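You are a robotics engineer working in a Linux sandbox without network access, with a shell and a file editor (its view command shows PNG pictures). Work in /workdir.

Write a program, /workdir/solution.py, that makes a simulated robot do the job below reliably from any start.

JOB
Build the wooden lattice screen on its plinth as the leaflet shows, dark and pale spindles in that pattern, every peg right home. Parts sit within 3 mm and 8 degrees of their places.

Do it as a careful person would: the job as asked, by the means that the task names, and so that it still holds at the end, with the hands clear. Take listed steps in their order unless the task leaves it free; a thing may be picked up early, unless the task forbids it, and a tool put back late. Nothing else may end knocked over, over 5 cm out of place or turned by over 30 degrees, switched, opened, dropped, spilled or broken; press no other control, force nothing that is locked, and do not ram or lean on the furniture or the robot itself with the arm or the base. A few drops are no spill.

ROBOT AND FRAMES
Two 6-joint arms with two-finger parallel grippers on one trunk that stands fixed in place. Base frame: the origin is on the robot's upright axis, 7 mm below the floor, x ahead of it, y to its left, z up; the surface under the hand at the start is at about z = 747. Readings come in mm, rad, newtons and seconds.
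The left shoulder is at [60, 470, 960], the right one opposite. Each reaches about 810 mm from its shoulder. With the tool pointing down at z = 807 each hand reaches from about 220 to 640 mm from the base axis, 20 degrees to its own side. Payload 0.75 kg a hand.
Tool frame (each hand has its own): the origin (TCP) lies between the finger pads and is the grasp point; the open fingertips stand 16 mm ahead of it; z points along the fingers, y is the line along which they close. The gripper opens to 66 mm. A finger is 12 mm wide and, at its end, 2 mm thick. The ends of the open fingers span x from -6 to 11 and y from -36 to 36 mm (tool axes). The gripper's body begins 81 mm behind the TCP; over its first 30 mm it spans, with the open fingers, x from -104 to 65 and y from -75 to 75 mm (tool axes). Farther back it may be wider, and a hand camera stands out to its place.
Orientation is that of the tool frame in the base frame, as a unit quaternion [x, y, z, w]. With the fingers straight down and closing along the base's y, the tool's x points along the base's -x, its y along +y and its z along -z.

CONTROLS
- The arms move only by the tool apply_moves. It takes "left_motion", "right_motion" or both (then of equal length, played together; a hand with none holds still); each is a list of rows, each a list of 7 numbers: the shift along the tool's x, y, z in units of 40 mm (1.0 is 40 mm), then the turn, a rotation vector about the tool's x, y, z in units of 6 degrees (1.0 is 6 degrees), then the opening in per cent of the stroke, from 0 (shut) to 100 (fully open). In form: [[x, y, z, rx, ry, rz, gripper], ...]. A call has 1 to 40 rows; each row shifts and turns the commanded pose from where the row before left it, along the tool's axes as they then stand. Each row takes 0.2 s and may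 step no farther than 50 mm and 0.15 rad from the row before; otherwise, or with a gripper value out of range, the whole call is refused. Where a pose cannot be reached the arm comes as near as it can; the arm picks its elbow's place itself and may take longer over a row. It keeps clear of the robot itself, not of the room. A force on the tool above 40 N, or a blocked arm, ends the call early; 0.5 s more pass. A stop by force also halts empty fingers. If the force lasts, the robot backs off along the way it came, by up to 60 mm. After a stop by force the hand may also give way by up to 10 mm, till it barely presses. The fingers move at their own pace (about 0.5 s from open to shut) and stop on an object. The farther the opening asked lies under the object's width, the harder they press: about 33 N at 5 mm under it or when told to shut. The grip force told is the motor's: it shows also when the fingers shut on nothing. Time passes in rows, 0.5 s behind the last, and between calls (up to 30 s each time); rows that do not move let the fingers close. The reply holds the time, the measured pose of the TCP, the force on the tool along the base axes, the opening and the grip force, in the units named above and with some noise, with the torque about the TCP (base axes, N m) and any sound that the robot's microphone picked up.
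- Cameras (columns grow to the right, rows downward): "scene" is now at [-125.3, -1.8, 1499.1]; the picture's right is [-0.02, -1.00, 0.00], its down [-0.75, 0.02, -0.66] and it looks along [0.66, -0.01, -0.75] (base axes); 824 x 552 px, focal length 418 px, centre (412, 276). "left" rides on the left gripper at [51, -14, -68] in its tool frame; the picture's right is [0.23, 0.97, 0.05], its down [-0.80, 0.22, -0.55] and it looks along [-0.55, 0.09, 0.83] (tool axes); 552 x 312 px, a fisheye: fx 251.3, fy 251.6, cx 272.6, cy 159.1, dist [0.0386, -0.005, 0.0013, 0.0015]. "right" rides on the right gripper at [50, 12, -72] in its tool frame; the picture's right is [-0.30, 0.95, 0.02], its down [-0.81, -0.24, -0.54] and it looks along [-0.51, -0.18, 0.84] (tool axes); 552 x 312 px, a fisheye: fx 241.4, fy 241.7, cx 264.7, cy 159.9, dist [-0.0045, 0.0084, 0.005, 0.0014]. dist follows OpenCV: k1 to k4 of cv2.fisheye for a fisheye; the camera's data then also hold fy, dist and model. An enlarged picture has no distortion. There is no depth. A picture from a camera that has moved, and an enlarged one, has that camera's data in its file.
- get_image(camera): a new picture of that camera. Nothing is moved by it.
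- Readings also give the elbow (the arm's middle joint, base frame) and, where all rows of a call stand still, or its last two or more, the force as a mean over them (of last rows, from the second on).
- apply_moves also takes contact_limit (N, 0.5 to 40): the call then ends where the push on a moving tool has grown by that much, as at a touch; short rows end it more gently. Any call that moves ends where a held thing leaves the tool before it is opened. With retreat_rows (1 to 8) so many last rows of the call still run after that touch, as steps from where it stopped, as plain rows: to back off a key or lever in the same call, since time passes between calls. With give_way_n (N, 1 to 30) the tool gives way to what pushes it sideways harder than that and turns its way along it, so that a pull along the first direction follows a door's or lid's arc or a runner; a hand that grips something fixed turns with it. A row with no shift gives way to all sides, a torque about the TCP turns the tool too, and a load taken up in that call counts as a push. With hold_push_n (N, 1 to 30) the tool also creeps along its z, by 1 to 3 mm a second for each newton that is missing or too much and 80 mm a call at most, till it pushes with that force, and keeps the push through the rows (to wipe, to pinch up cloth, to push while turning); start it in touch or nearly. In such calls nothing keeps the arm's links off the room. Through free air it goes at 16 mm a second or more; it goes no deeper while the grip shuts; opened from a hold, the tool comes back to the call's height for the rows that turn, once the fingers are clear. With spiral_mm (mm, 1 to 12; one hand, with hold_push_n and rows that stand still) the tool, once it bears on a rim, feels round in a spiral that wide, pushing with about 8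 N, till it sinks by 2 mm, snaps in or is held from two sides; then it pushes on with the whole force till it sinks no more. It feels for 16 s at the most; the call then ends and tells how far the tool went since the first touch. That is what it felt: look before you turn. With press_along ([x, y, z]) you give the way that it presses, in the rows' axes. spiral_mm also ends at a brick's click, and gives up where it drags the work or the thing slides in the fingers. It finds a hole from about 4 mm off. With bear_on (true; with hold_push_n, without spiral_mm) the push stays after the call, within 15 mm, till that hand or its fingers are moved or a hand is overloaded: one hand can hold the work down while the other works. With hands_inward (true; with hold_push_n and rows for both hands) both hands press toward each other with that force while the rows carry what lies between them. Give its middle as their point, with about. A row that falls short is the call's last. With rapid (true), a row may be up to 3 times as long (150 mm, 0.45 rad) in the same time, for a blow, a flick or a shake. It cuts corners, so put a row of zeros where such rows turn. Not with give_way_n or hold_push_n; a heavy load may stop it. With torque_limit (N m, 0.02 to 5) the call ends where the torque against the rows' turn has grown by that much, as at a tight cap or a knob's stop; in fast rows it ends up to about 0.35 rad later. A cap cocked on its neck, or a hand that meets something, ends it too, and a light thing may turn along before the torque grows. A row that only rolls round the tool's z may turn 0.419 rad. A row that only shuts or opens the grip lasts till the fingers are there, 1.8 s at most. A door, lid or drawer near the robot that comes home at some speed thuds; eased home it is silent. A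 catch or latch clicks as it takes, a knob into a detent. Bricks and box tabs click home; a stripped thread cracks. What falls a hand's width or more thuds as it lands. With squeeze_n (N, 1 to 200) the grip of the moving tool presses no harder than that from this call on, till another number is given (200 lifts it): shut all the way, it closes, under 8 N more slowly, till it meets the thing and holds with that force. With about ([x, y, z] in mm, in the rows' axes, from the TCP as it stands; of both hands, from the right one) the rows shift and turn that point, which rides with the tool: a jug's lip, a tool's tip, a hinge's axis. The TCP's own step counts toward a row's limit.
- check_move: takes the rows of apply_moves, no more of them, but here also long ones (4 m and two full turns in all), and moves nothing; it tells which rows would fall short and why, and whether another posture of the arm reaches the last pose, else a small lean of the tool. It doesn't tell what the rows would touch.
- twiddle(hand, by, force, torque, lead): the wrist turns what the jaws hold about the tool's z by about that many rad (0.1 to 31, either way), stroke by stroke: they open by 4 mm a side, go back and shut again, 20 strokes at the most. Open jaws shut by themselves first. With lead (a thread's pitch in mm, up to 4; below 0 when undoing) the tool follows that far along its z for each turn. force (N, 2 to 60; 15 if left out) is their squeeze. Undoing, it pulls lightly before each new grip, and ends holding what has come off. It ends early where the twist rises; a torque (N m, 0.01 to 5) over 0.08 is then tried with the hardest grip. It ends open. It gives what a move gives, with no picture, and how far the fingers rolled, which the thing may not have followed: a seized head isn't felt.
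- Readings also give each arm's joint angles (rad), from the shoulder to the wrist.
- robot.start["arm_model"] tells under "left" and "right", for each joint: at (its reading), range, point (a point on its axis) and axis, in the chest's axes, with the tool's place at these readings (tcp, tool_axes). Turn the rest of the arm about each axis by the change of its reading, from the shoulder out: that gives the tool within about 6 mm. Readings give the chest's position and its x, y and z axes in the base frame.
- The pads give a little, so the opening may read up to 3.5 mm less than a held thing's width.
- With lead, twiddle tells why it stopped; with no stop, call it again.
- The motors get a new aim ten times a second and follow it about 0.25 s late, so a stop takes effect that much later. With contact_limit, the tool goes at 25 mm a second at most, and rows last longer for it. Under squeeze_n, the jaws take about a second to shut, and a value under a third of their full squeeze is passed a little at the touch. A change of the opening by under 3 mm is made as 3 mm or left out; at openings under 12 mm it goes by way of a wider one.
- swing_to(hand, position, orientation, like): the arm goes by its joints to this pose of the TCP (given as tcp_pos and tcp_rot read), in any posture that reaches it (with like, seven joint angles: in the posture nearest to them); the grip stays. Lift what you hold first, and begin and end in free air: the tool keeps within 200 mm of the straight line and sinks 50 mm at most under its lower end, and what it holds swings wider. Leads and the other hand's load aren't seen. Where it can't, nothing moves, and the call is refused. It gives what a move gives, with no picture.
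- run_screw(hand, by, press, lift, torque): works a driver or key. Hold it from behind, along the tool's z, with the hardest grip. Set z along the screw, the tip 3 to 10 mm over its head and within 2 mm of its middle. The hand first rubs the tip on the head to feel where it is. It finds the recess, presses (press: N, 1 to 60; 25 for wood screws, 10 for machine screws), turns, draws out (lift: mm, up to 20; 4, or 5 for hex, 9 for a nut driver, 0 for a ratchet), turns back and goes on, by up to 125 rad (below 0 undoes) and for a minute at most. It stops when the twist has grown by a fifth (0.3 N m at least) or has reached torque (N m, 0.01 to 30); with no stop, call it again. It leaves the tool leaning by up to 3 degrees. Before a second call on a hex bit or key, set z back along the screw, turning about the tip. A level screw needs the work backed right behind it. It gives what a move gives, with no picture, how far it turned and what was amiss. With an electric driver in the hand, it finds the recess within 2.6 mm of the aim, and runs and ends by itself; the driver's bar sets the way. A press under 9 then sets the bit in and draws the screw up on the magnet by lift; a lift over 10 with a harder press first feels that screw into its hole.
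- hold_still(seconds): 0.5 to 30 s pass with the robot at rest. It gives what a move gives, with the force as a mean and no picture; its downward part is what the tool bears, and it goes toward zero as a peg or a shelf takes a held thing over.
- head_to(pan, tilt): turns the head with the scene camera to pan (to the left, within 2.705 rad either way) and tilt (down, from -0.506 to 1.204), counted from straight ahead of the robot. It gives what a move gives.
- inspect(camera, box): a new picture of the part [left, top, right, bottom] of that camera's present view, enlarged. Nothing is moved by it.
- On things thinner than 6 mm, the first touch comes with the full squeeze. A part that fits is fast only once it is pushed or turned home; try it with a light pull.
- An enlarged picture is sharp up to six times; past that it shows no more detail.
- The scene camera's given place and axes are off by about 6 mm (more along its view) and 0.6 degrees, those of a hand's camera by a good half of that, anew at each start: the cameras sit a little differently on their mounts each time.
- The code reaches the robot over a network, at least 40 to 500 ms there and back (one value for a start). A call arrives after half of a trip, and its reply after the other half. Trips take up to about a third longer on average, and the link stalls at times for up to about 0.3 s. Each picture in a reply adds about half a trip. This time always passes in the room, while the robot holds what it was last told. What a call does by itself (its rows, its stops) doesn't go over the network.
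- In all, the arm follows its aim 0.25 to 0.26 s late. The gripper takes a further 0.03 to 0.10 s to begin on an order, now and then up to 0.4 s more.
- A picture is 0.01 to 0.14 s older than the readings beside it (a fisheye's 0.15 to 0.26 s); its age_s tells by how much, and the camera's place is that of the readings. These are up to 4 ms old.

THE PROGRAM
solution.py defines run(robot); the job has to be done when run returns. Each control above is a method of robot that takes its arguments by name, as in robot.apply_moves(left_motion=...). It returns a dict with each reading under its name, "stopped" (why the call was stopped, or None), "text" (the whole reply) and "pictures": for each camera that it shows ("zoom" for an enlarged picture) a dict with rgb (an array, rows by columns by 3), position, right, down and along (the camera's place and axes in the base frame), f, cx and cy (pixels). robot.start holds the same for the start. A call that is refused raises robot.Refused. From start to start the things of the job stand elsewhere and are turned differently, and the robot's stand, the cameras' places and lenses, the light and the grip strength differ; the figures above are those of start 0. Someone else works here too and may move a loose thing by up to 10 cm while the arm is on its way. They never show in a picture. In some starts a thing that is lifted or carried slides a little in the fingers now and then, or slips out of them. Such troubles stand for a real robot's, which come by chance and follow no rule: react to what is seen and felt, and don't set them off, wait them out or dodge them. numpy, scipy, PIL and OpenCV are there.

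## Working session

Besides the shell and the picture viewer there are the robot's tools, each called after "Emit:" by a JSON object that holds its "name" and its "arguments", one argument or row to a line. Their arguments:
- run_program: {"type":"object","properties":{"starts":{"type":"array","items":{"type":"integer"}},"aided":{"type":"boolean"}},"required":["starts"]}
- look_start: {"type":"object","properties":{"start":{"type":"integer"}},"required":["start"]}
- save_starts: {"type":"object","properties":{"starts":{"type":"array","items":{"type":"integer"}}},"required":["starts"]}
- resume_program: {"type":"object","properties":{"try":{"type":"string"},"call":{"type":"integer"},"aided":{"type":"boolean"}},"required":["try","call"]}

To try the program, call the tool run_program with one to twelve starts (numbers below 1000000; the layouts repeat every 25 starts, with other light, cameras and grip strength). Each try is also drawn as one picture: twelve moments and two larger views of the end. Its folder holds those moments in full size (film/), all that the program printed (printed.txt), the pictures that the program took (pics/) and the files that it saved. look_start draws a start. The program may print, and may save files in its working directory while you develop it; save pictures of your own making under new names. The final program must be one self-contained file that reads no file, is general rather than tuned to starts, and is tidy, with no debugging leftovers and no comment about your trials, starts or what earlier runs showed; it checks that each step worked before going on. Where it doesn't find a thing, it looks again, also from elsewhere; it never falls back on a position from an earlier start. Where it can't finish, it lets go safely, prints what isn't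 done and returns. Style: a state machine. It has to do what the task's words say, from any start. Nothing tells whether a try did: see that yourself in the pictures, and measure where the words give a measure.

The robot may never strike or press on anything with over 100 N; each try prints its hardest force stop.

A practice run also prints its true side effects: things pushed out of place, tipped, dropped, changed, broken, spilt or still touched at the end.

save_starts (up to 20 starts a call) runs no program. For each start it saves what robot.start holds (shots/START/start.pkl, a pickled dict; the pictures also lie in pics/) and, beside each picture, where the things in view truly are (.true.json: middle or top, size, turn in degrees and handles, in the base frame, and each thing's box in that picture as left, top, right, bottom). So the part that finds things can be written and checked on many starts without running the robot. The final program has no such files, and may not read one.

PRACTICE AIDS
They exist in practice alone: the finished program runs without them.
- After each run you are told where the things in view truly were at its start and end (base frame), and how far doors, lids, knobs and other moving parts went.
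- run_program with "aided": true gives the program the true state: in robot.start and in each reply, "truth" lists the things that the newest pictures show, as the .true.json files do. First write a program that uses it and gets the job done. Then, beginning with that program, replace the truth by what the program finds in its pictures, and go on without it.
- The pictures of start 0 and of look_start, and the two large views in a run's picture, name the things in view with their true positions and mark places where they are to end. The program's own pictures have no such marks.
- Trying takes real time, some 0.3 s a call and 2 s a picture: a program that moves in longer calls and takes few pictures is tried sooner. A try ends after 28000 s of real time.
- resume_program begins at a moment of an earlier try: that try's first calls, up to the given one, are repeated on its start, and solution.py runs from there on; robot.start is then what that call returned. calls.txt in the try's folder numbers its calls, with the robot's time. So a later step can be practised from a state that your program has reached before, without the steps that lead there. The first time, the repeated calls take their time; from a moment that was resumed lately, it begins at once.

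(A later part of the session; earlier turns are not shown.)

```bash
cd /workdir; cat > tools/cyc.sh <<'EOF'
grep "CYCLE\|heard\|Error\|sway\|turned\|SETB" runs/$1/out.txt | sed -E 's/^\[([0-9]+) [0-9]+s\] *(TEXT)/\1/; s/^\[[0-9]+ [0-9]+s\] *//; s/(\.[0-9][0-9])[0-9]+/\1/g; s/  */ /g' | tr '\n' ' ' | sed -E 's/(insert|try_again) /\1\n/g'
EOF
bash tools/cyc.sh 023_start5
```

```text
sway [ 0.64 0.1 -0.05] 0.69 turned [-0.22 -0.82] [0.97 0.4 0.08] sway [ 0.55 -0.12 -0.11] 0.67 CYCLE 0 insert
sway [ 0.63 -0.08 -0.09] 0.68 turned [ 0.71 -0.52] [ 0.73 -0.15 0.63] sway [ 0.92 -0.95 -0.08] 0.66 CYCLE 1 insert
sway [ 0.87 -0.19 0.04] 0.68 703 heard: thud turned [-0.4 -0.57] [ 0.18 -0.31 0.3 ] sway [ 0.32 -0.76 -0.01] 0.42 CYCLE 2 insert
sway [ 0.36 -0.47 -0.09] 0.44 turned [-0.1 0.23] [ 0.05 -0.59 0.87] sway [ 0.81 -0.86 0.02] 0.43 CYCLE 3 insert
sway [ 0.76 -0.89 -0.02] 0.44 turned [-0.05 -0.3 ] [ 1. -0.01 -0.64] sway [ 0.81 -0.76 0.14] 0.42 CYCLE 4 insert
sway [ 0.84 -0.23 0. ] 0.45 turned [-0.01 -0.15] [1.24 1. 2.7 ] sway [ 1.25 0.02 -0.12] 0.44 CYCLE 5 insert
sway [ 0.92 -0.19 -0.1 ] 0.45 turned [ 0.88 -0.3 ] [-1.42 -0.69 0.45] sway [ 0.93 -0.69 -0.15] 0.43 CYCLE 6 insert
sway [ 0.8 -0.46 -0.1 ] 0.44 turned [ 0.37 -0.77] [ 0.37 -1.05 1.28] sway [ 1.39 -0.61 -0.29] 0.43 CYCLE 7 insert
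sway [ 1.28 0.03 -0.17] 0.46 turned [-0.09 -0.27] [-1.04 -0.88 0.91] sway [ 1.29 -0.44 -0.31] 0.43 CYCLE 8 insert
sway [ 1.23 -0.06 -0.17] 0.45 turned [-0.05 0.3 ] [-1.09 -0.93 -0.63] sway [ 1.26 -0.49 -0.31] 0.43 CYCLE 9 insert
sway [ 1.15 0.04 -0.14] 0.45 turned [ 0.42 -0.2 ] [ 0.74 0.35 -1.34] sway [ 0.8 -0.51 -0.04] 0.43 CYCLE 10 insert
792 heard: thud sway [ 1.06 -0.21 0.02] 0.31 turned [ 0.48 -0.33] [ 0.04 -0.47 0.23] sway [ 1.25 -0.27 -0.09] 0.30 CYCLE 11 insert
sway [ 1.21 -0.24 -0. ] 0.31 turned [0.48 0. ] [-0.07 -1.09 0.26] sway [ 2.02 0.84 -0.21] 0.27 CYCLE 12 insert
sway [ 1.2 -0.26 -0.06] 0.31 turned [-0.05 -0.49] [-0.3 -0.48 -0.46] sway [ 1.34 -0.28 -0.1 ] 0.30 CYCLE 13 insert
sway [ 1.27 -0.31 -0.02] 0.31 turned [ 0.34 -0.9 ] [ 0.19 -0.86 0.27] sway [ 1.82 0.9 -0.18] 0.27 CYCLE 14 insert
sway [ 1.22 -0.4 -0. ] 0.31 turned [0.78 0.16] [0.93 0.01 0.33] sway [ 0.87 -0.2 -0.09] 0.29 CYCLE 15 insert
sway [ 0.78 0.1 -0.02] 0.30 turned [ 0.6 -0.47] [ 0.13 0.74 -0.1 ] sway [ 1.3 0.09 -0.11] 0.30 CYCLE 16 insert
sway [ 1.26 -0.07 -0.07] 0.32 turned [-0.14 -0.73] [0.6 0.21 0.26] sway [ 1.26 -0.31 -0.09] 0.29 CYCLE 17 insert
sway [ 1.11 -0.22 0.01] 0.31 turned [ 0.01 -0.34] [ 0.26 0.19 -0.18] sway [ 1.41 -0.22 -0.11] 0.30 CYCLE 18 insert
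sway [ 1.33 -0.19 -0.06] 0.32 turned [ 0.67 -0.29] [0.52 0.97 0.58] sway [ 1.44 0.1 -0.1 ] 0.30 CYCLE 19 insert
sway [ 1.28 -0.15 -0.02] 0.31 turned [ 0.07 -0.26] [-0.08 -0.09 0.32] sway [ 1.46 -0.05 -0.07] 0.29 CYCLE 20 insert
sway [1.32 0.09 0. ] 0.31 turned [ 0.4 -0.67] [-0.5 -1.13 0.4 ] sway [ 1.87 0.67 -0.14] 0.28 CYCLE 21 insert
```

```bash
cd /workdir && wc -l src/* && cat src/00_geometry* src/10_camera* src/20_arm*
```

```text
   114 src/00_geometry.py
    77 src/10_camera.py
   269 src/20_arm.py
   193 src/30_mat.py
   217 src/40_shapes.py
   196 src/50_fitting.py
    59 src/60_leaflet.py
   256 src/62_finding.py
   213 src/70_planning.py
   176 src/75_bench.py
   360 src/80_builder.py
  2130 total
"""Builds the wooden lattice screen on its plinth, as its leaflet shows.

Lengths are in mm, angles in rad unless said otherwise; poses are 4 x 4 frames in the base frame.
"""
import functools
import itertools

import cv2
import numpy as np

cv2.setNumThreads(1)

UP = np.array([0.0, 0.0, 1.0])


class Setback(Exception):
    """A step did not work; it may be tried again."""


# ---------------------------------------------------------------- geometry

def unit(v):
    v = np.asarray(v, float)
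    return v / (np.linalg.norm(v, axis=-1, keepdims=True) + 1e-12)


def norm(v):
    return np.linalg.norm(v, axis=-1)


def turn(vector):
    """The rotation matrix of a rotation vector."""
    return cv2.Rodrigues(np.array(vector, float))[0]


def turn_of(matrix):
    """The rotation vector of a rotation matrix."""
    skew = 0.5 * np.array([matrix[2, 1] - matrix[1, 2], matrix[0, 2] - matrix[2, 0], matrix[1, 0] - matrix[0, 1]])
    if np.trace(matrix) > 2.9999:
        return skew
    return cv2.Rodrigues(np.ascontiguousarray(matrix))[0].ravel()


def about_x(angle):
    c, s = np.cos(angle), np.sin(angle)
    return np.array([[1, 0, 0], [0, c, -s], [0, s, c]])


def about_y(angle):
    c, s = np.cos(angle), np.sin(angle)
    return np.array([[c, 0, s], [0, 1, 0], [-s, 0, c]])


def about_z(angle):
    c, s = np.cos(angle), np.sin(angle)
    return np.array([[c, -s, 0], [s, c, 0], [0, 0, 1]])


def wrap(angle):
    return (angle + np.pi) % (2 * np.pi) - np.pi


def heading(v):
    return np.arctan2(v[1], v[0])


def frame(rotation=None, position=(0, 0, 0)):
    pose = np.eye(4)
    if rotation is not None:
        pose[:3, :3] = rotation
    pose[:3, 3] = position
    return pose


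def inverse(pose):
    return frame(pose[:3, :3].T, -pose[:3, :3].T @ pose[:3, 3])


def carry(pose, points):
    """Points given in a frame, in that frame's parent."""
    return np.asarray(points) @ pose[:3, :3].T + pose[:3, 3]


def local(pose, points):
    """Points given in a frame's parent, in that frame."""
    return (np.asarray(points) - pose[:3, 3]) @ pose[:3, :3]


def shifted(pose, shift):
    return frame(pose[:3, :3], pose[:3, 3] + shift)


def nudged(pose, step):
    """The pose shifted by step[:3] and turned about its own origin by step[3:6], in the parent's axes."""
    return frame(turn(step[3:6]) @ pose[:3, :3], pose[:3, 3] + step[:3])


def step_between(start, end):
    return np.r_[end[:3, 3] - start[:3, 3], turn_of(end[:3, :3] @ start[:3, :3].T)]


def quaternion(matrix):
    vector = turn_of(matrix)
    half = norm(vector) / 2
    return [*map(float, unit(vector) * np.sin(half)), float(np.cos(half))]


def jacobian(function, x, eps=1e-3):
    value = function(x)
    return value, np.array([(function(x + eps * e) - value) / eps for e in np.eye(len(x))]).T


def blur(image, sigma):
    return cv2.GaussianBlur(image, (0, 0), sigma)
# ---------------------------------------------------------------- cameras

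def camera_pose(picture):
    u, _, v = np.linalg.svd(np.array([picture["right"], picture["down"], picture["along"]]).T)
    return frame(u @ v, picture["position"])


class View:
    """A pinhole picture, and the pose of the camera that took it."""

    def __init__(self, picture, owner):
        self.rgb = np.ascontiguousarray(picture["rgb"])
        self.f = float(picture["f"])
        self.centre = np.array([picture["cx"], picture["cy"]]) - 0.5
        self.size = np.array(self.rgb.shape[1::-1])
        self.owner = owner
        self.read_pose = camera_pose(picture)
        self.pose = owner.true_camera(self.read_pose)
        self.blinds = carry_planes(inverse(self.pose), owner.blinds)

    @property
    def eye(self):
        return self.pose[:3, 3]

    def edges(self):
        return Edges(self.rgb)

    @property
    def solids(self):
        """The parts of the robot that stand in the camera's way."""
        return carry_planes(self.pose, self.blinds)

    def project(self, points):
        seen = local(self.pose, points)
        return self.centre + self.f * seen[..., :2] / np.maximum(seen[..., 2:], 1.0)

    def rays(self, pixels):
        flat = (np.asarray(pixels, float) - self.centre) / self.f
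        return unit(np.concatenate([flat, np.ones_like(flat[..., :1])], -1)) @ self.pose[:3, :3].T

    def on_level(self, pixels, z):
        rays = self.rays(pixels)
        return self.eye + rays * (z - self.eye[2]) / rays[..., 2:]

    def inside(self, pixels, margin=2):
        return ((pixels > margin) & (pixels < self.size - 1 - margin)).all(-1)


class Head:
    """The scene camera."""

    def __init__(self, robot, arms):
        self.robot, self.arms = robot, arms
        self.error = np.zeros(6)
        self.whole = None

    @property
    def blinds(self):
        return np.vstack([arm.solids for arm in self.arms])

    def true_camera(self, read_pose):
        return nudged(read_pose, self.error)

    def overview(self, pan=0.0, tilt=0.82):
        self.robot.head_to(pan=pan, tilt=tilt)
        self.robot.hold_still(seconds=0.5)
        self.whole = View(self.robot.get_image(camera="scene")["pictures"]["scene"], self)
        return self.whole

    def look(self, point, radius):
        """An enlarged view of what lies within radius of a point."""
        middle = self.whole.project(point)
        half = max(radius * self.whole.f / local(self.whole.pose, point)[2], self.whole.size[1] / 12)
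        middle = np.clip(middle, half, self.whole.size - half)
        box = [int(round(v)) for v in (*(middle - half), *(middle + half))]
        return View(self.robot.inspect(camera="scene", box=box)["pictures"]["zoom"], self)
# ---------------------------------------------------------------- arms

UPPER_ARM = np.array([59.55, 0.0, 300.0])
FOREARM = 300.0
HAND = 200.0
STROKE = 66.0
JOINT_LOW = np.array([-3.0, -1.75, 0.62, -2.95, -1.72, -2.95])
JOINT_HIGH = np.array([3.0, 1.17, 2.85, 2.95, 2.08, 2.95])
JOINT_JERK = np.array([1.2, 2.0, 2.0, 0.7, 0.7, 1.0]) * 1e-3
JOINT_STIFFNESS = np.array([43, 265, 227, 78, 37, 10.4]) * 1e3
BIAS_GAIN = np.array([0.4, 0.8, 0.8, 0.3, 0.3, 0.3])
GRIPPER_BOXES = np.array([(0, 0, -85, 20, 76, 15), (-5, 0, -107, 33, 20, 28), (-76, 0, -116, 39, 21, 24),
                          (52, 0, -80, 13, 26, 12), (0, 0, -178, 36, 36, 43)], float)


class Arm:
    """One arm with its gripper and camera. Its angles and poses are true ones: readings plus offsets."""

    def __init__(self, robot, side):
        self.robot = robot
        self.side = side
        self.sign = -1.0 if side == "left" else 1.0
        self.shoulder = np.array([60.0, -470.0 * self.sign, 960.0])
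        self.offsets = np.zeros(6)
        self.mount_error = np.zeros(6)
        self.lens = robot.start["pictures"][side]
        self.read(robot.start)
        self.read_mount = inverse(self.tool_at(self.read_joints)) @ camera_pose(self.lens)
        self.aim = self.read_joints.copy()
        self.bias = np.zeros(6)
        self.grip = STROKE

    # kinematics

    def links(self, q):
        """The elbow, the wrist, the six joint axes and the tool's pose."""
        waist = about_z(self.sign * q[0])
        upper = waist @ about_y(q[1])
        fore = upper @ about_y(q[2])
        rolled = fore @ about_z(self.sign * q[3])
        tool = rolled @ about_y(q[4]) @ about_z(self.sign * q[5])
        elbow = self.shoulder + upper @ UPPER_ARM
        wrist = elbow + FOREARM * fore[:, 2]
        axes = np.array([self.sign * UP, waist[:, 1], waist[:, 1], self.sign * fore[:, 2], rolled[:, 1],
                         self.sign * tool[:, 2]])
        return elbow, wrist, axes, frame(tool, wrist + HAND * tool[:, 2])

    def tool_at(self, q):
        return self.links(q)[3]

    def motion_per_joint(self, q, point):
        """How a point that rides with the tool shifts and turns with each joint."""
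        elbow, wrist, axes, _ = self.links(q)
        pivots = np.array([self.shoulder, self.shoulder, elbow, wrist, wrist, wrist])
        return np.vstack([np.cross(axes, point - pivots).T, axes.T])

    def postures(self, pose):
        """The joint angles that give a tool pose, with the wrist either way round."""
        wrist = pose[:3, 3] - HAND * pose[:3, 2] - self.shoulder
        upper, kink = np.hypot(UPPER_ARM[0], UPPER_ARM[2]), np.arctan2(UPPER_ARM[0], UPPER_ARM[2])
        cosine = (wrist @ wrist - upper ** 2 - FOREARM ** 2) / (2 * upper * FOREARM)
        bend = np.arccos(min(max(cosine, -1.0), 1.0))
        lean = (np.arctan2(np.hypot(wrist[0], wrist[1]), wrist[2])
                - np.arctan2(FOREARM * np.sin(bend), upper + FOREARM * np.cos(bend)))
        rest = (about_z(heading(wrist)) @ about_y(lean + bend)).T @ pose[:3, :3]
        q = np.array([self.sign * heading(wrist), lean - kink, bend + kink, self.sign * heading(rest[:, 2]),
                      np.arctan2(np.hypot(rest[0, 2], rest[1, 2]), rest[2, 2]),
                      self.sign * np.arctan2(rest[2, 1], -rest[2, 0])])
        return q, np.array([*q[:3], wrap(q[3] + np.pi), -q[4], wrap(q[5] + np.pi)])

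    def nearest_posture(self, pose, near):
        return min(self.postures(pose), key=lambda q: np.abs(q - near).sum())

    def reach(self, pose, near=(0, 0, 0, 0, 3, 0)):
        """The joint angles within their ranges that give a tool pose, or None."""
        usable = [q for q in self.postures(pose) if (q > JOINT_LOW).all() and (q < JOINT_HIGH).all()]
        return min(usable, key=lambda q: np.abs(q - near).sum(), default=None)

    # readings

    def read(self, reply):
        x, y, z, w = unit(reply[self.side + "_tcp_rot"])
        pose = frame(turn(unit([x, y, z]) * 2 * np.arctan2(norm([x, y, z]), w)), reply[self.side + "_tcp_pos"])
        self.read_joints = self.nearest_posture(pose, np.delete(reply[self.side + "_joint angles"], 2))
        self.opening = float(reply[self.side + "_opening"])
        self.force = np.array(reply.get(self.side + "_mean force", reply[self.side + "_ft_force"]))
        self.stopped = reply["stopped"]
        self.report = reply["text"]

    @property
    def joints(self):
        return self.read_joints + self.offsets

    @property
    def pose(self):
        return self.tool_at(self.joints)

    @property
    def mount(self):
        return nudged(self.read_mount, self.mount_error)

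    @property
    def blinds(self):
        return finger_planes(self.pose, self.opening, 0.6)

    @property
    def solids(self):
        elbow, wrist, axes, tool = self.links(self.joints)
        limbs = [box_planes(frame(np.c_[np.cross(axes[1], unit(end - start)), axes[1], unit(end - start)], start),
                            np.array([(0, 0, 150, 30, 34, 175)])) for start, end in ((self.shoulder, elbow), (elbow, wrist))]
        return np.vstack([finger_planes(tool, self.opening, 1.5), box_planes(tool, GRIPPER_BOXES, 2), *limbs])

    def joints_behind(self, read_camera):
        """The joint readings that belong to a camera pose as read."""
        return self.nearest_posture(read_camera @ inverse(self.read_mount), self.read_joints)

    def true_camera(self, read_camera):
        return self.tool_at(self.joints_behind(read_camera) + self.offsets) @ self.mount

    def look(self, point=None, radius=None):
        """An enlarged view of what lies within radius of a point, or else the widest one."""
        self.read(self.robot.hold_still(seconds=0.5))
        size = np.array(self.lens["rgb"].shape[1::-1])
        middle, half = np.array([self.lens["cx"], 0.0]), 0.44 * size[1]
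        if point is not None:
            seen = local(self.pose @ self.mount, point)
            angle = np.arctan2(norm(seen[:2]), seen[2])
            middle = np.array([self.lens["cx"], self.lens["cy"]]) + self.lens["f"] * angle * unit(seen[:2])
            half = np.clip(self.lens["f"] * np.arctan(radius / norm(seen)), size[0] / 12, half)
        middle = np.clip(middle, half, size - half)
        box = [int(round(v)) for v in (*(middle - half), *(middle + half))]
        view = View(self.robot.inspect(camera=self.side, box=box)["pictures"]["zoom"], self)
        view.read_joints = self.joints_behind(view.read_pose)
        return view

    # motion

    def lag(self, q, way):
        """How far the joints come to rest from their aim after moving this way: sag and friction."""
        elbow, wrist, axes, tool = self.links(q)
        hand = 3.1 * (tool[:3, 3] - wrist)
        fore = hand + 11.2 * (wrist - elbow)
        whole = fore + 19.4 * (elbow - self.shoulder)
        loads = (np.cross(axes, UP) * [whole, whole, fore, hand, hand, hand]).sum(1) / 1000
        sag = np.array([0, 1.5, 1, 0, 0, 0]) + loads * [0, 2.6, 2.1, 17, 8, 0]
        friction = np.array([2.0, 4.6 + 1.42 * loads[1], 6.1, 1.8, 2.8, 2.2])
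        return (sag - way * friction) * 1e-3

    def swing(self, q):
        """Goes by the joints, through free air."""
        aim = q - self.offsets - self.lag(q, np.tanh((q - self.joints) / 0.004))
        pose = self.tool_at(aim)
        try:
            reply = self.robot.swing_to(hand=self.side, position=pose[:3, 3].tolist(),
                                        orientation=quaternion(pose[:3, :3]), like=np.insert(aim, 2, 0).tolist())
        except self.robot.Refused:
            return self.follow([q])
        self.aim, self.bias = aim, np.zeros(6)
        self.read(reply)

    def rows_to(self, aims):
        rows, before = [], self.aim
        for aim in aims:
            change = aim - before
            count = int(max(np.abs(change[:3]).sum() / 0.07, np.abs(change).sum() / 0.145)) + 1
            poses = [self.tool_at(before + change * k / count) for k in range(count + 1)]
            for start, end in zip(poses, poses[1:]):
                step = inverse(start) @ end
                rows.append([*map(float, step[:3, 3] / 40), *map(float, np.degrees(turn_of(step[:3, :3])) / 6),
                             float(100 * self.grip / STROKE)])
            before = aim
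        return rows

    def play(self, aims):
        rows = self.rows_to(aims)
        self.aim = aims[-1]
        for first in range(0, len(rows), 40):
            self.read(self.robot.apply_moves(**{self.side + "_motion": rows[first:first + 40]}))
            if self.stopped:
                self.aim, self.bias = self.read_joints - self.lag(self.joints, 0), np.zeros(6)
                break

    def follow(self, path, free=True):
        """Passes through joint postures, aiming past each by what the joints will lag. In free air it learns from the miss."""
        aims, before = [], self.joints
        for q in path:
            way = np.tanh((q - before) / 0.001)
            if not aims and len(path) > 1:
                aims.append(before - self.offsets - self.lag(before, 0.8 * way) - self.bias)
            aims.append(q - self.offsets - self.lag(q, way) - self.bias)
            before = q
        self.play(aims)
        if free and not self.stopped:
            self.bias += BIAS_GAIN * np.abs(way) * np.clip(self.joints - before, -0.008, 0.008)

    def line(self, start, goal, step, near):
        """Joint postures along the straight line between two poses, or None where it leaves the reach."""
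        change = step_between(start, goal)
        count = int(max(norm(change[:3]) / step, norm(change[3:]) / (0.005 * step))) + 1
        path = []
        for k in range(1, count + 1):
            q = self.reach(nudged(start, change * k / count), near)
            if q is None or np.abs(q - near).max() > 0.03 * step + 0.1:
                return None
            path.append(q)
            near = q
        return path

    def glide(self, goal, step=12.0, free=True):
        """Moves the tool along a straight line, by so many mm a row."""
        path = self.line(self.pose, goal, step, self.joints)
        if path is None:
            raise Setback("a straight move leaves the arm's reach")
        self.follow(path, free)

    def press(self, point, forces):
        """Lets a point that rides with the tool bear on something with one force after another."""
        torques = np.array(forces) @ self.motion_per_joint(self.joints, point)[:3]
        self.play([self.read_joints - self.lag(self.joints, np.tanh(torque / 50)) - self.bias + torque / JOINT_STIFFNESS
                   for torque in torques])

    def settle(self, goal, tip, slack, tries=5):
        """Trims the pose of a tip that rides with the tool, with those joints whose jerk costs least. Returns the miss."""
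        for attempt in range(tries + 1):
            now = self.pose @ tip
            miss = step_between(now, goal @ tip) / slack
            if norm(miss) < 1.4 or attempt == tries:
                return miss * slack
            effect = self.motion_per_joint(self.joints, now[:3, 3]) / np.array(slack)[:, None]
            best, best_cost = None, np.inf
            for used in itertools.product((0.0, 1.0), repeat=6):
                part = effect * used
                change = np.linalg.solve(part.T @ part + 100 * np.eye(6), part.T @ miss)
                cost = norm(part @ change - miss) ** 2 + ((part * JOINT_JERK) ** 2).sum()
                if any(used) and cost < best_cost:
                    best, best_cost = change, cost
            log("    trim", deg6(miss * slack), best * 1000)
            self.follow([self.joints + best])

        self.grip = float(np.clip(opening, 0, STROKE))
        self.play([self.aim])

    def leaning(self, position, lean, veer=0.0, roll=0.0):
        """Joint angles with the tool at a place, or as near as it gets, pointing down and leaning outward.

        In degrees, veer turns the lean and roll the tool.
        """
        for k in range(40):
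            way = heading(position - self.shoulder) + self.sign * np.radians(veer) * 0.9 ** k
            axes = about_z(way) @ about_y(np.radians(180 - lean - 3 * k)) @ about_z(self.sign * np.radians(roll))
            q = self.reach(frame(axes, position + 10 * k * unit((self.shoulder - position) * [1, 1, 0])))
            if q is not None and q[2] > 0.8:
                return q
        raise Setback("a place is out of reach")

    def vantages(self, eye, point):
        """The joint angles that put the camera at a place and show a point clear of the fingers, easiest first."""
        along = unit(point - eye)
        right = unit(np.cross(along, [1.0, 0.1, 0.0]))
        axes = np.c_[right, np.cross(along, right), along]
        found = [self.reach(frame(axes @ about_z(roll) @ turn([-0.15, 0, 0]), eye) @ inverse(self.mount))
                 for roll in np.radians(np.arange(0, 360, 15))]
        found = [q for q in found if q is not None and q[2] > 0.8 and self.tool_at(q)[2, 2] < -0.6]
        return sorted(found, key=lambda q: abs(q[3]) + 0.5 * abs(q[5]) + 2 * self.tool_at(q)[2, 2])

    @property
    def rest(self):
        return self.leaning(self.shoulder + [190, 0, 150], 0)
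```

```bash
cd /workdir && cat src/80_builder*
```

```text
# ---------------------------------------------------------------- the job

ENTRY = {"spindle": 9.0, "bar": 9.0, "stile": 12.0, "rail": 28.0, "crest": 10.0}
# How a stile takes the tongues of the bars. Each stage has its rows, the stile's turn, how far its foremost lip
# reaches past the end of the lower and the upper tongue, and how far that lip pushes each of them aside.
TURN_IN = np.array([(0, 0.5, -4, -4, -3.5, -4.5), (0, 0.5, 2.6, 2.3, -3.5, -4.5), (4, 0.5, 2.6, 2.3, 3, 2),
                    (7, 0.22, 2.8, 2.3, 3.5, 2.5), (2, 0.2, 4.2, 2.8, 3.3, 2.5), (6, 0.2, 4.2, 2.8, -0.5, 3.5),
                    (4, 0.1, 4.5, 4.5, -0.5, 0)])


def steps_of(pattern):
    """The leaflet's steps, part by part: kind, tone, and place on the plinth at scale 1."""
    steps = []
    for row, tones in enumerate(pattern):
        if row:
            steps.append(("bar", None, frame(position=(0, 0, 4 + 60 * row))))
        steps += [("spindle", tones[k], frame(position=(COLUMNS[k], 0, 44 + 60 * row))) for k in (0, 3, 1, 2)]
    steps += [("stile", None, frame(about_z(np.pi * (x > 0)), (x, 0, 24))) for x in POSTS]
    return steps + [("rail", None, frame(position=(0, 0, 184))), ("crest", None, frame(position=(0, 0, 202)))]


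def nearest_twin(thing, pose):
    """Of the poses that look the same as a thing's, the one nearest to a pose."""
    if thing.kind == "spindle":
        axis = thing.pose[:3, 2] * np.sign(thing.pose[:3, 2] @ pose[:3, 2])
        across = np.cross(pose[:3, 2], axis)
        return frame(turn(unit(across) * np.arcsin(min(norm(across), 1))) @ pose[:3, :3], thing.pose[:3, 3])
    return max((thing.pose @ twin for twin in TWINS[thing.kind]), key=lambda twin: (twin * pose)[:3, :3].sum())


class Builder:
    """The state machine. Each state returns the next one, and a setback leads to recover."""

    def __init__(self, robot):
        self.bench = Bench(robot)
        self.steps, self.views = None, None
        self.job, self.arm, self.grip, self.error = None, None, None, np.eye(4)
        self.setbacks, self.searches, self.tries, self.trouble_spots = 0, 0, 0, []

    def run(self):
        state = self.calibrate
        while state is not None:
            checkpoint(self, state)  # DEV
            try:
                state = state()
            except Setback as setback:
                print(f"In state {state.__name__}: {setback}.")
                log("SETBACK", state.__name__, setback)
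                self.setbacks += 1
                state = self.recover if self.setbacks < 8 else self.give_up

    # getting ready

    def calibrate(self):
        self.views = self.bench.calibrate()
        return self.read_leaflet

    def read_leaflet(self):
        bench = self.bench
        for radius in (260, 300, 235, 350):
            view = bench.head.look(carry(bench.mat.pose, [300, 0, 0]), radius)
            corners = card_corners(view)
            pattern = None if corners is None else read_pattern(view, corners)
            if pattern is not None:
                self.steps = steps_of(pattern)
                bench.fixtures.append(card_in_room(view, corners, bench.mat.z))
                return self.survey
        raise Setback("the leaflet cannot be read")

    def survey(self):
        mosaic = self.bench.mosaic(self.bench.mat.pose)
        self.bench.find_plinth(mosaic, self.views)
        self.bench.find_loose(mosaic, self.views)
        self.views = None
        return self.choose

    # fetching a part

    def choose(self):
        """Plans how a part gets to the next place: at once, or by way of a place where the hold is changed."""
        bench = self.bench
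        if len(bench.built) > len(self.steps):
            return self.finish
        kind, tone, pose = self.steps[len(bench.built) - 1]
        shape = bench.shapes[kind]
        place = Place(kind, shape, bench.plinth.pose @ frame(pose[:3, :3], shape.scale * pose[:3, 3]), tone, bench.plinth)
        parts = [thing for thing in bench.loose if (thing.kind, thing.tone) == (kind, tone)]
        parts = [part for part in parts if all(norm(part.middle - spot) > 12 for spot in self.trouble_spots)] or parts
        if not parts:
            return self.search
        self.job = Transfer(bench.arms, parts, place, bench.things, 16.0)
        cost = self.job.cost
        for stop in open_places(parts[0], bench.mat, bench.arms, bench.things, 10) if cost > 4.5 else []:
            others = [thing for thing in bench.things if [thing] != parts]
            onward = Transfer(bench.arms, [stop], place, others, cost - 2.5)
            first = onward.take and Transfer(bench.arms, parts, stop, bench.things, cost - 2 - onward.cost)
            if first and first.take:
                self.job, cost = first, 2 + first.cost + onward.cost
        if self.job.take is None:
            return self.search
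        self.arm, self.tries = self.job.take.arm, 0
        log("JOB", len(bench.built), kind, tone, self.arm.side, "cost %.1f %.1f" % (self.job.cost, cost), self.job.take.hold.name, "from", self.job.take.thing.middle, "to", self.job.give.thing.middle, "" if self.job.give.thing is place else "VIA", self.job.take.joints, self.job.give.joints)
        return self.approach

    def approach(self):
        """Brings the open hand over the part, and checks that the part is still there."""
        bench, arm, take = self.bench, self.arm, self.job.take
        for other in bench.arms:
            if other is not arm:
                bench.park(other)
        bench.travel(arm, take.hover)
        arm.set_grip(take.opening)
        part, others = take.thing, [thing for thing in bench.loose + bench.built if thing is not take.thing]
        size = norm(np.ptp(part.shape.skin, axis=0))
        views = [arm.look(), bench.head.look(part.middle, size / 2 + 25)]
        reckoned = views[0].pose
        self.error = bench.register(views[0]).pose @ inverse(reckoned)
        fit = Fit(part.shape, part.pose, (1.5, 1.5, 1, *[150 / size] * 3), views, solids_of(others), frame(position=part.middle))
        log("  refit", [(len(s.weights), round(float(s.weights.mean()), 2)) for s in fit.sights], deg6(step_between(part.pose, fit.pose)), "err", carry(self.error, part.middle) - part.middle)
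        note_sights(fit.sights)  # DEV
        if fit.quality < 0.42:
            bench.loose.remove(part)
            raise Setback(f"the {part.kind} is no longer where it was")
        part.pose = fit.pose
        return self.grasp

    def grasp(self):
        arm, take = self.arm, self.job.take
        tool = inverse(self.error) @ take.thing.pose @ take.relative
        slack = (1.2, 1.2, 1.2, 0.02, 0.02, 0.02)
        arm.glide(shifted(tool, 0.55 * take.way_out))
        arm.settle(shifted(tool, 0.5 * take.way_out), PINCH, (1.5, 1.5, 5, 0.03, 0.03, 0.03))
        arm.glide(tool, 8)
        miss = arm.settle(tool, PINCH, slack, 3)
        log("  at part", deg6(miss))
        if norm(miss[:3]) > 5:
            raise Setback(f"the fingers do not get round the {take.thing.kind}")
        self.grip = inverse(take.relative)
        self.bench.loose.remove(take.thing)
        arm.set_grip(0)
        log("  shut", arm.opening, take.hold.width)
        self.check_grip()
        arm.glide(shifted(arm.pose, 42 * UP), 10)
        self.check_grip()
        return self.carry

    def check_grip(self):
        if not -6 < self.arm.opening - self.job.take.hold.width < 3:
            raise Setback(f"the {self.job.take.thing.kind} does not sit in the fingers")

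    @property
    def held(self):
        """The part in the fingers, in the arm's reckoning."""
        part = self.job.take.thing
        return Thing(part.kind, part.shape, self.arm.pose @ self.grip, part.tone)

    def doubt(self, size):
        """How the part may have moved in the fingers."""
        turns = (2, 6, 2) if self.held.kind == "spindle" else (1.2, 2, 1)
        return Doubt(self.arm.pose @ PINCH, size * np.array([2, 0.7, 2, *turns]))

    def carry(self):
        """Brings the part over its place."""
        give, place = self.job.give, self.job.give.thing
        over = self.arm.reach(shifted(give.tool, self.offset(ENTRY[place.kind] + 16, 20)), give.joints)
        if over is None:
            raise Setback("the place is out of reach")
        self.bench.travel(self.arm, over, carry(self.grip, place.shape.skin[::5]))
        self.check_grip()
        return self.set_down if place.base is None else self.align

    # fitting it

    @property
    def place(self):
        return self.job.give.thing

    @property
    def entry(self):
        return ENTRY[self.place.kind] * self.place.shape.scale

    def offset(self, height, outward=0.0):
        """From the place to a point over it. A stile comes from outside, for the bars' tongues to enter its groove."""
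        place = self.job.give.thing
        return height * UP - outward * place.pose[:3, 0] * (place.kind == "stile" and place.base is self.bench.plinth)

    def gauge(self, size):
        """Measures the held part against its place. Returns how far its ends are from theirs, in the base's axes."""
        self.check_grip()
        place = self.job.give.thing
        gauging = self.bench.gauge(self.arm, place, self.held, self.doubt(size))
        if gauging.quality < 0.4:
            gauging = self.bench.gauge(self.arm, place, self.held, self.doubt(3))
        if gauging.quality < 0.35:
            raise Setback(f"the {place.kind} in the fingers cannot be made out")
        self.error, self.grip = gauging.error, inverse(self.arm.pose) @ gauging.pose
        return misfit(place, self.error @ gauging.pose)

    def tool_for(self, pose):
        """The tool pose that puts the held part at a pose."""
        return inverse(self.error) @ pose @ inverse(self.grip)

    @property
    def foot(self):
        """The point of the held part that meets its seat first."""
        ends = carry(self.held.pose, ends_of(self.place.shape))
        return ends[ends[:, 2].argmin()] if self.place.kind in ("spindle", "stile") else ends.mean(0)

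    @property
    def height(self):
        """How far the held part is over its place."""
        return misfit(self.place, self.error @ self.held.pose)[:, 2].mean()

    def bring(self, offset, step=6.0, precision=None, free=True):
        """Moves the held part to an offset from its place, and trims it there to within so many mm."""
        arm, place = self.arm, self.place
        tool = self.tool_for(shifted(nearest_twin(place, self.held.pose), offset))
        arm.glide(tool, step, free)
        if precision is not None:
            turns = {"spindle": (0.05, 0.05, 0.2), "stile": (0.015, 0.015, 0.06)}.get(place.kind, (0.02, 0.02, 0.008))
            miss = arm.settle(tool, frame(position=local(arm.pose, self.foot)), precision * np.array([1, 1, 2.5, *turns]), 7)
            log("  trimmed", deg6(miss))
        log("  brought", offset, "now", misfit(place, self.error @ self.held.pose).ravel(), "out", unit((self.foot - arm.shoulder)[:2]))

    def align(self):
        """Lines the part up just over its holes."""
        self.gauge(1)
        self.bring(self.offset(self.entry + 7, 11))
        self.gauge(0.4)
        return self.engage if self.offset(0, 1).any() else self.insert

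    def at_tongues(self, stage, side, sway=0.0):
        """The tool pose for a stage of turning a stile in from one side, with the bars off their places by sway."""
        _, yaw, reach_low, reach_high, push_low, push_high = stage
        scale = self.place.shape.scale
        lean = np.array([side * (push_low - push_high), reach_high - reach_low + 0.5 * sway, 0]) / 60
        lip = frame(turn(lean) @ about_z(side * yaw),
                    (6 * scale + reach_low + 0.5 * sway, side * (push_low - 4 * scale), 50 * scale))
        stile = frame(position=scale * np.array([-12, 4.5 * side, -50]) + (self.entry + 6) * UP)
        return self.tool_for(self.place.pose @ lip @ stile)

    def engage(self):
        """Lays one lip of the stile's groove against the tongues, and turns the other lip round them."""
        arm, inward = self.arm, self.place.pose[:3, 0]
        side = min((-1, 1), key=lambda side: awkwardness(arm.nearest_posture(self.at_tongues(TURN_IN[0], side), arm.joints)))
        arm.glide(self.at_tongues(TURN_IN[0], side))
        self.gauge(0.5)
        sway = self.bench.sway(inward)
        beside = self.at_tongues(TURN_IN[1], side, sway)
        arm.glide(beside, 3)
        miss = arm.settle(beside, frame(position=local(arm.pose, self.held.middle)), (0.8, 0.8, 2, 0.012, 0.012, 0.05))
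        stages = np.vstack([np.linspace(last, stage, int(stage[0]) + 1)[1:] for last, stage in zip(TURN_IN[1:], TURN_IN[2:])])
        arm.follow([arm.nearest_posture(self.at_tongues(stage, side, sway), arm.joints) for stage in stages], False)
        log("  turned", miss[:2] @ self.place.pose[:2, :2], step_between(self.at_tongues(TURN_IN[-1], side, sway) @ self.grip @ frame(position=60 * UP), self.held.pose @ frame(position=60 * UP))[:3] @ self.place.pose[:3, :3])
        if self.bench.sway(inward) - sway < 1.4:
            return self.insert
        arm.glide(self.at_tongues(TURN_IN[-1] - [0, 0, 9, 9, 0, 0], side), 2)
        return self.try_again

    def insert(self):
        """Lowers the part home. A peg that sticks in the mouth of its hole is worked in, or else lined up anew."""
        inward = unit((self.arm.links(self.arm.joints)[1] + 0.1 * self.arm.shoulder - 1.1 * self.foot) * [1, 1, 0])
        across = np.cross(UP, inward)
        self.bring((self.entry + 3) * UP + 0.5 * inward, 3, 0.55)
        self.bring((self.entry - 5) * UP + 0.8 * inward, 2.5, free=False)
        for push in (0.2, 0.5):
            if self.height > self.entry - 2.5:
                self.arm.press(self.foot, [push * inward + side * across - 2 * UP for side in (0, 0, 0.3, -0.3, 0)])
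                log("  pressed", misfit(self.place, self.error @ self.held.pose).ravel())
        if self.place.kind == "rail" and self.height < self.entry - 2.5:
            self.bring((self.entry - 9) * UP, 3, free=False)
            misses = self.gauge(0.6)
            log("  half", misses.ravel())
        if self.height < self.entry - 2.5:
            self.bring(-0.5 * UP, 3, free=False)
        misses = self.gauge(0.6)
        log("  inserted", misses.ravel())
        if misses[:, 2].max() < 4.5 and norm(misses[:, :2]).min() < 2.5 and norm(misses[:, :2]).max() < 6:
            return self.release
        self.arm.glide(shifted(self.arm.pose, (self.entry + 8 - misses[:, 2].min()) * UP), 5)
        return self.try_again

    def try_again(self):
        self.tries += 1
        if self.tries > 4:
            raise Setback(f"the {self.place.kind} does not go home")
        return self.align

    def set_down(self):
        """Sets the part on the mat."""
        view = self.arm.look()
        reckoned, doubt = view.pose, self.doubt(1)
        self.error = self.bench.register(view).pose @ inverse(reckoned)
        scene = self.bench.head.look(self.held.middle, norm(np.ptp(self.held.shape.skin, axis=0)) / 2 + 25)
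        fit = Fit(self.held.shape, self.error @ self.held.pose, doubt.spread, [view, scene], about=doubt.about)
        log("  held", fit.quality, deg6(step_between(self.held.pose, fit.pose)))
        note_sights(fit.sights)  # DEV
        if fit.quality > 0.35:
            self.grip = inverse(self.error @ self.arm.pose) @ fit.pose
        self.bring(5 * UP, precision=1.0)
        self.bring(-1 * UP, 2)
        return self.release

    def release(self):
        arm, give = self.arm, self.job.give
        arm.set_grip(give.opening)
        self.grip = None
        arm.glide(shifted(arm.pose, give.way_out), 10)
        return self.check

    def check(self):
        """Sees that the part sits in its place, now that the hand is off it."""
        bench, place = self.bench, self.job.give.thing
        size = norm(np.ptp(place.shape.skin, axis=0))
        views = [self.arm.look(), bench.head.look(place.middle, size / 2 + 25)]
        views[0].pose = self.error @ views[0].pose
        fit = Fit(place.shape, place.pose, (1, 1, 1.5, *[120 / size] * 3), views, solids_of(bench.built + bench.loose, -0.2), frame(position=place.middle))
        misses = misfit(place, fit.pose)
        log("  check", [(len(s.weights), round(float(s.weights.mean()), 2)) for s in fit.sights], misses.ravel())
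        note_sights(fit.sights)  # DEV
        if fit.quality < 0.35 or (place.base is bench.plinth and norm(misses).max() > 3.5):
            raise Setback(f"the {place.kind} does not sit in its place")
        if place.base is bench.plinth:
            bench.built.append(place)
            self.setbacks = self.searches = 0
        else:
            bench.loose.append(Thing(place.kind, place.shape, fit.pose, place.tone))
        return self.choose

    # setbacks and ends

    def recover(self):
        return None

    def search(self):
        log("SEARCH")
        return None

    def finish(self):
        for arm in self.bench.arms:
            self.bench.park(arm)
        print("The lattice screen is built.")

    def give_up(self):
        return None


def ends_of(shape):
    """The two ends of a shape's longest axis."""
    low, high = shape.skin.min(0), shape.skin.max(0)
    return (low + high) / 2 + np.outer([-0.5, 0.5], (high - low) * (high - low == (high - low).max()))


def misfit(place, pose):
    """How far the two ends of a part at a pose are from where its place wants them."""
    return carry(pose, ends_of(place.shape)) - carry(nearest_twin(place, pose), ends_of(place.shape))


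def run(robot):
    Builder(robot).run()
```

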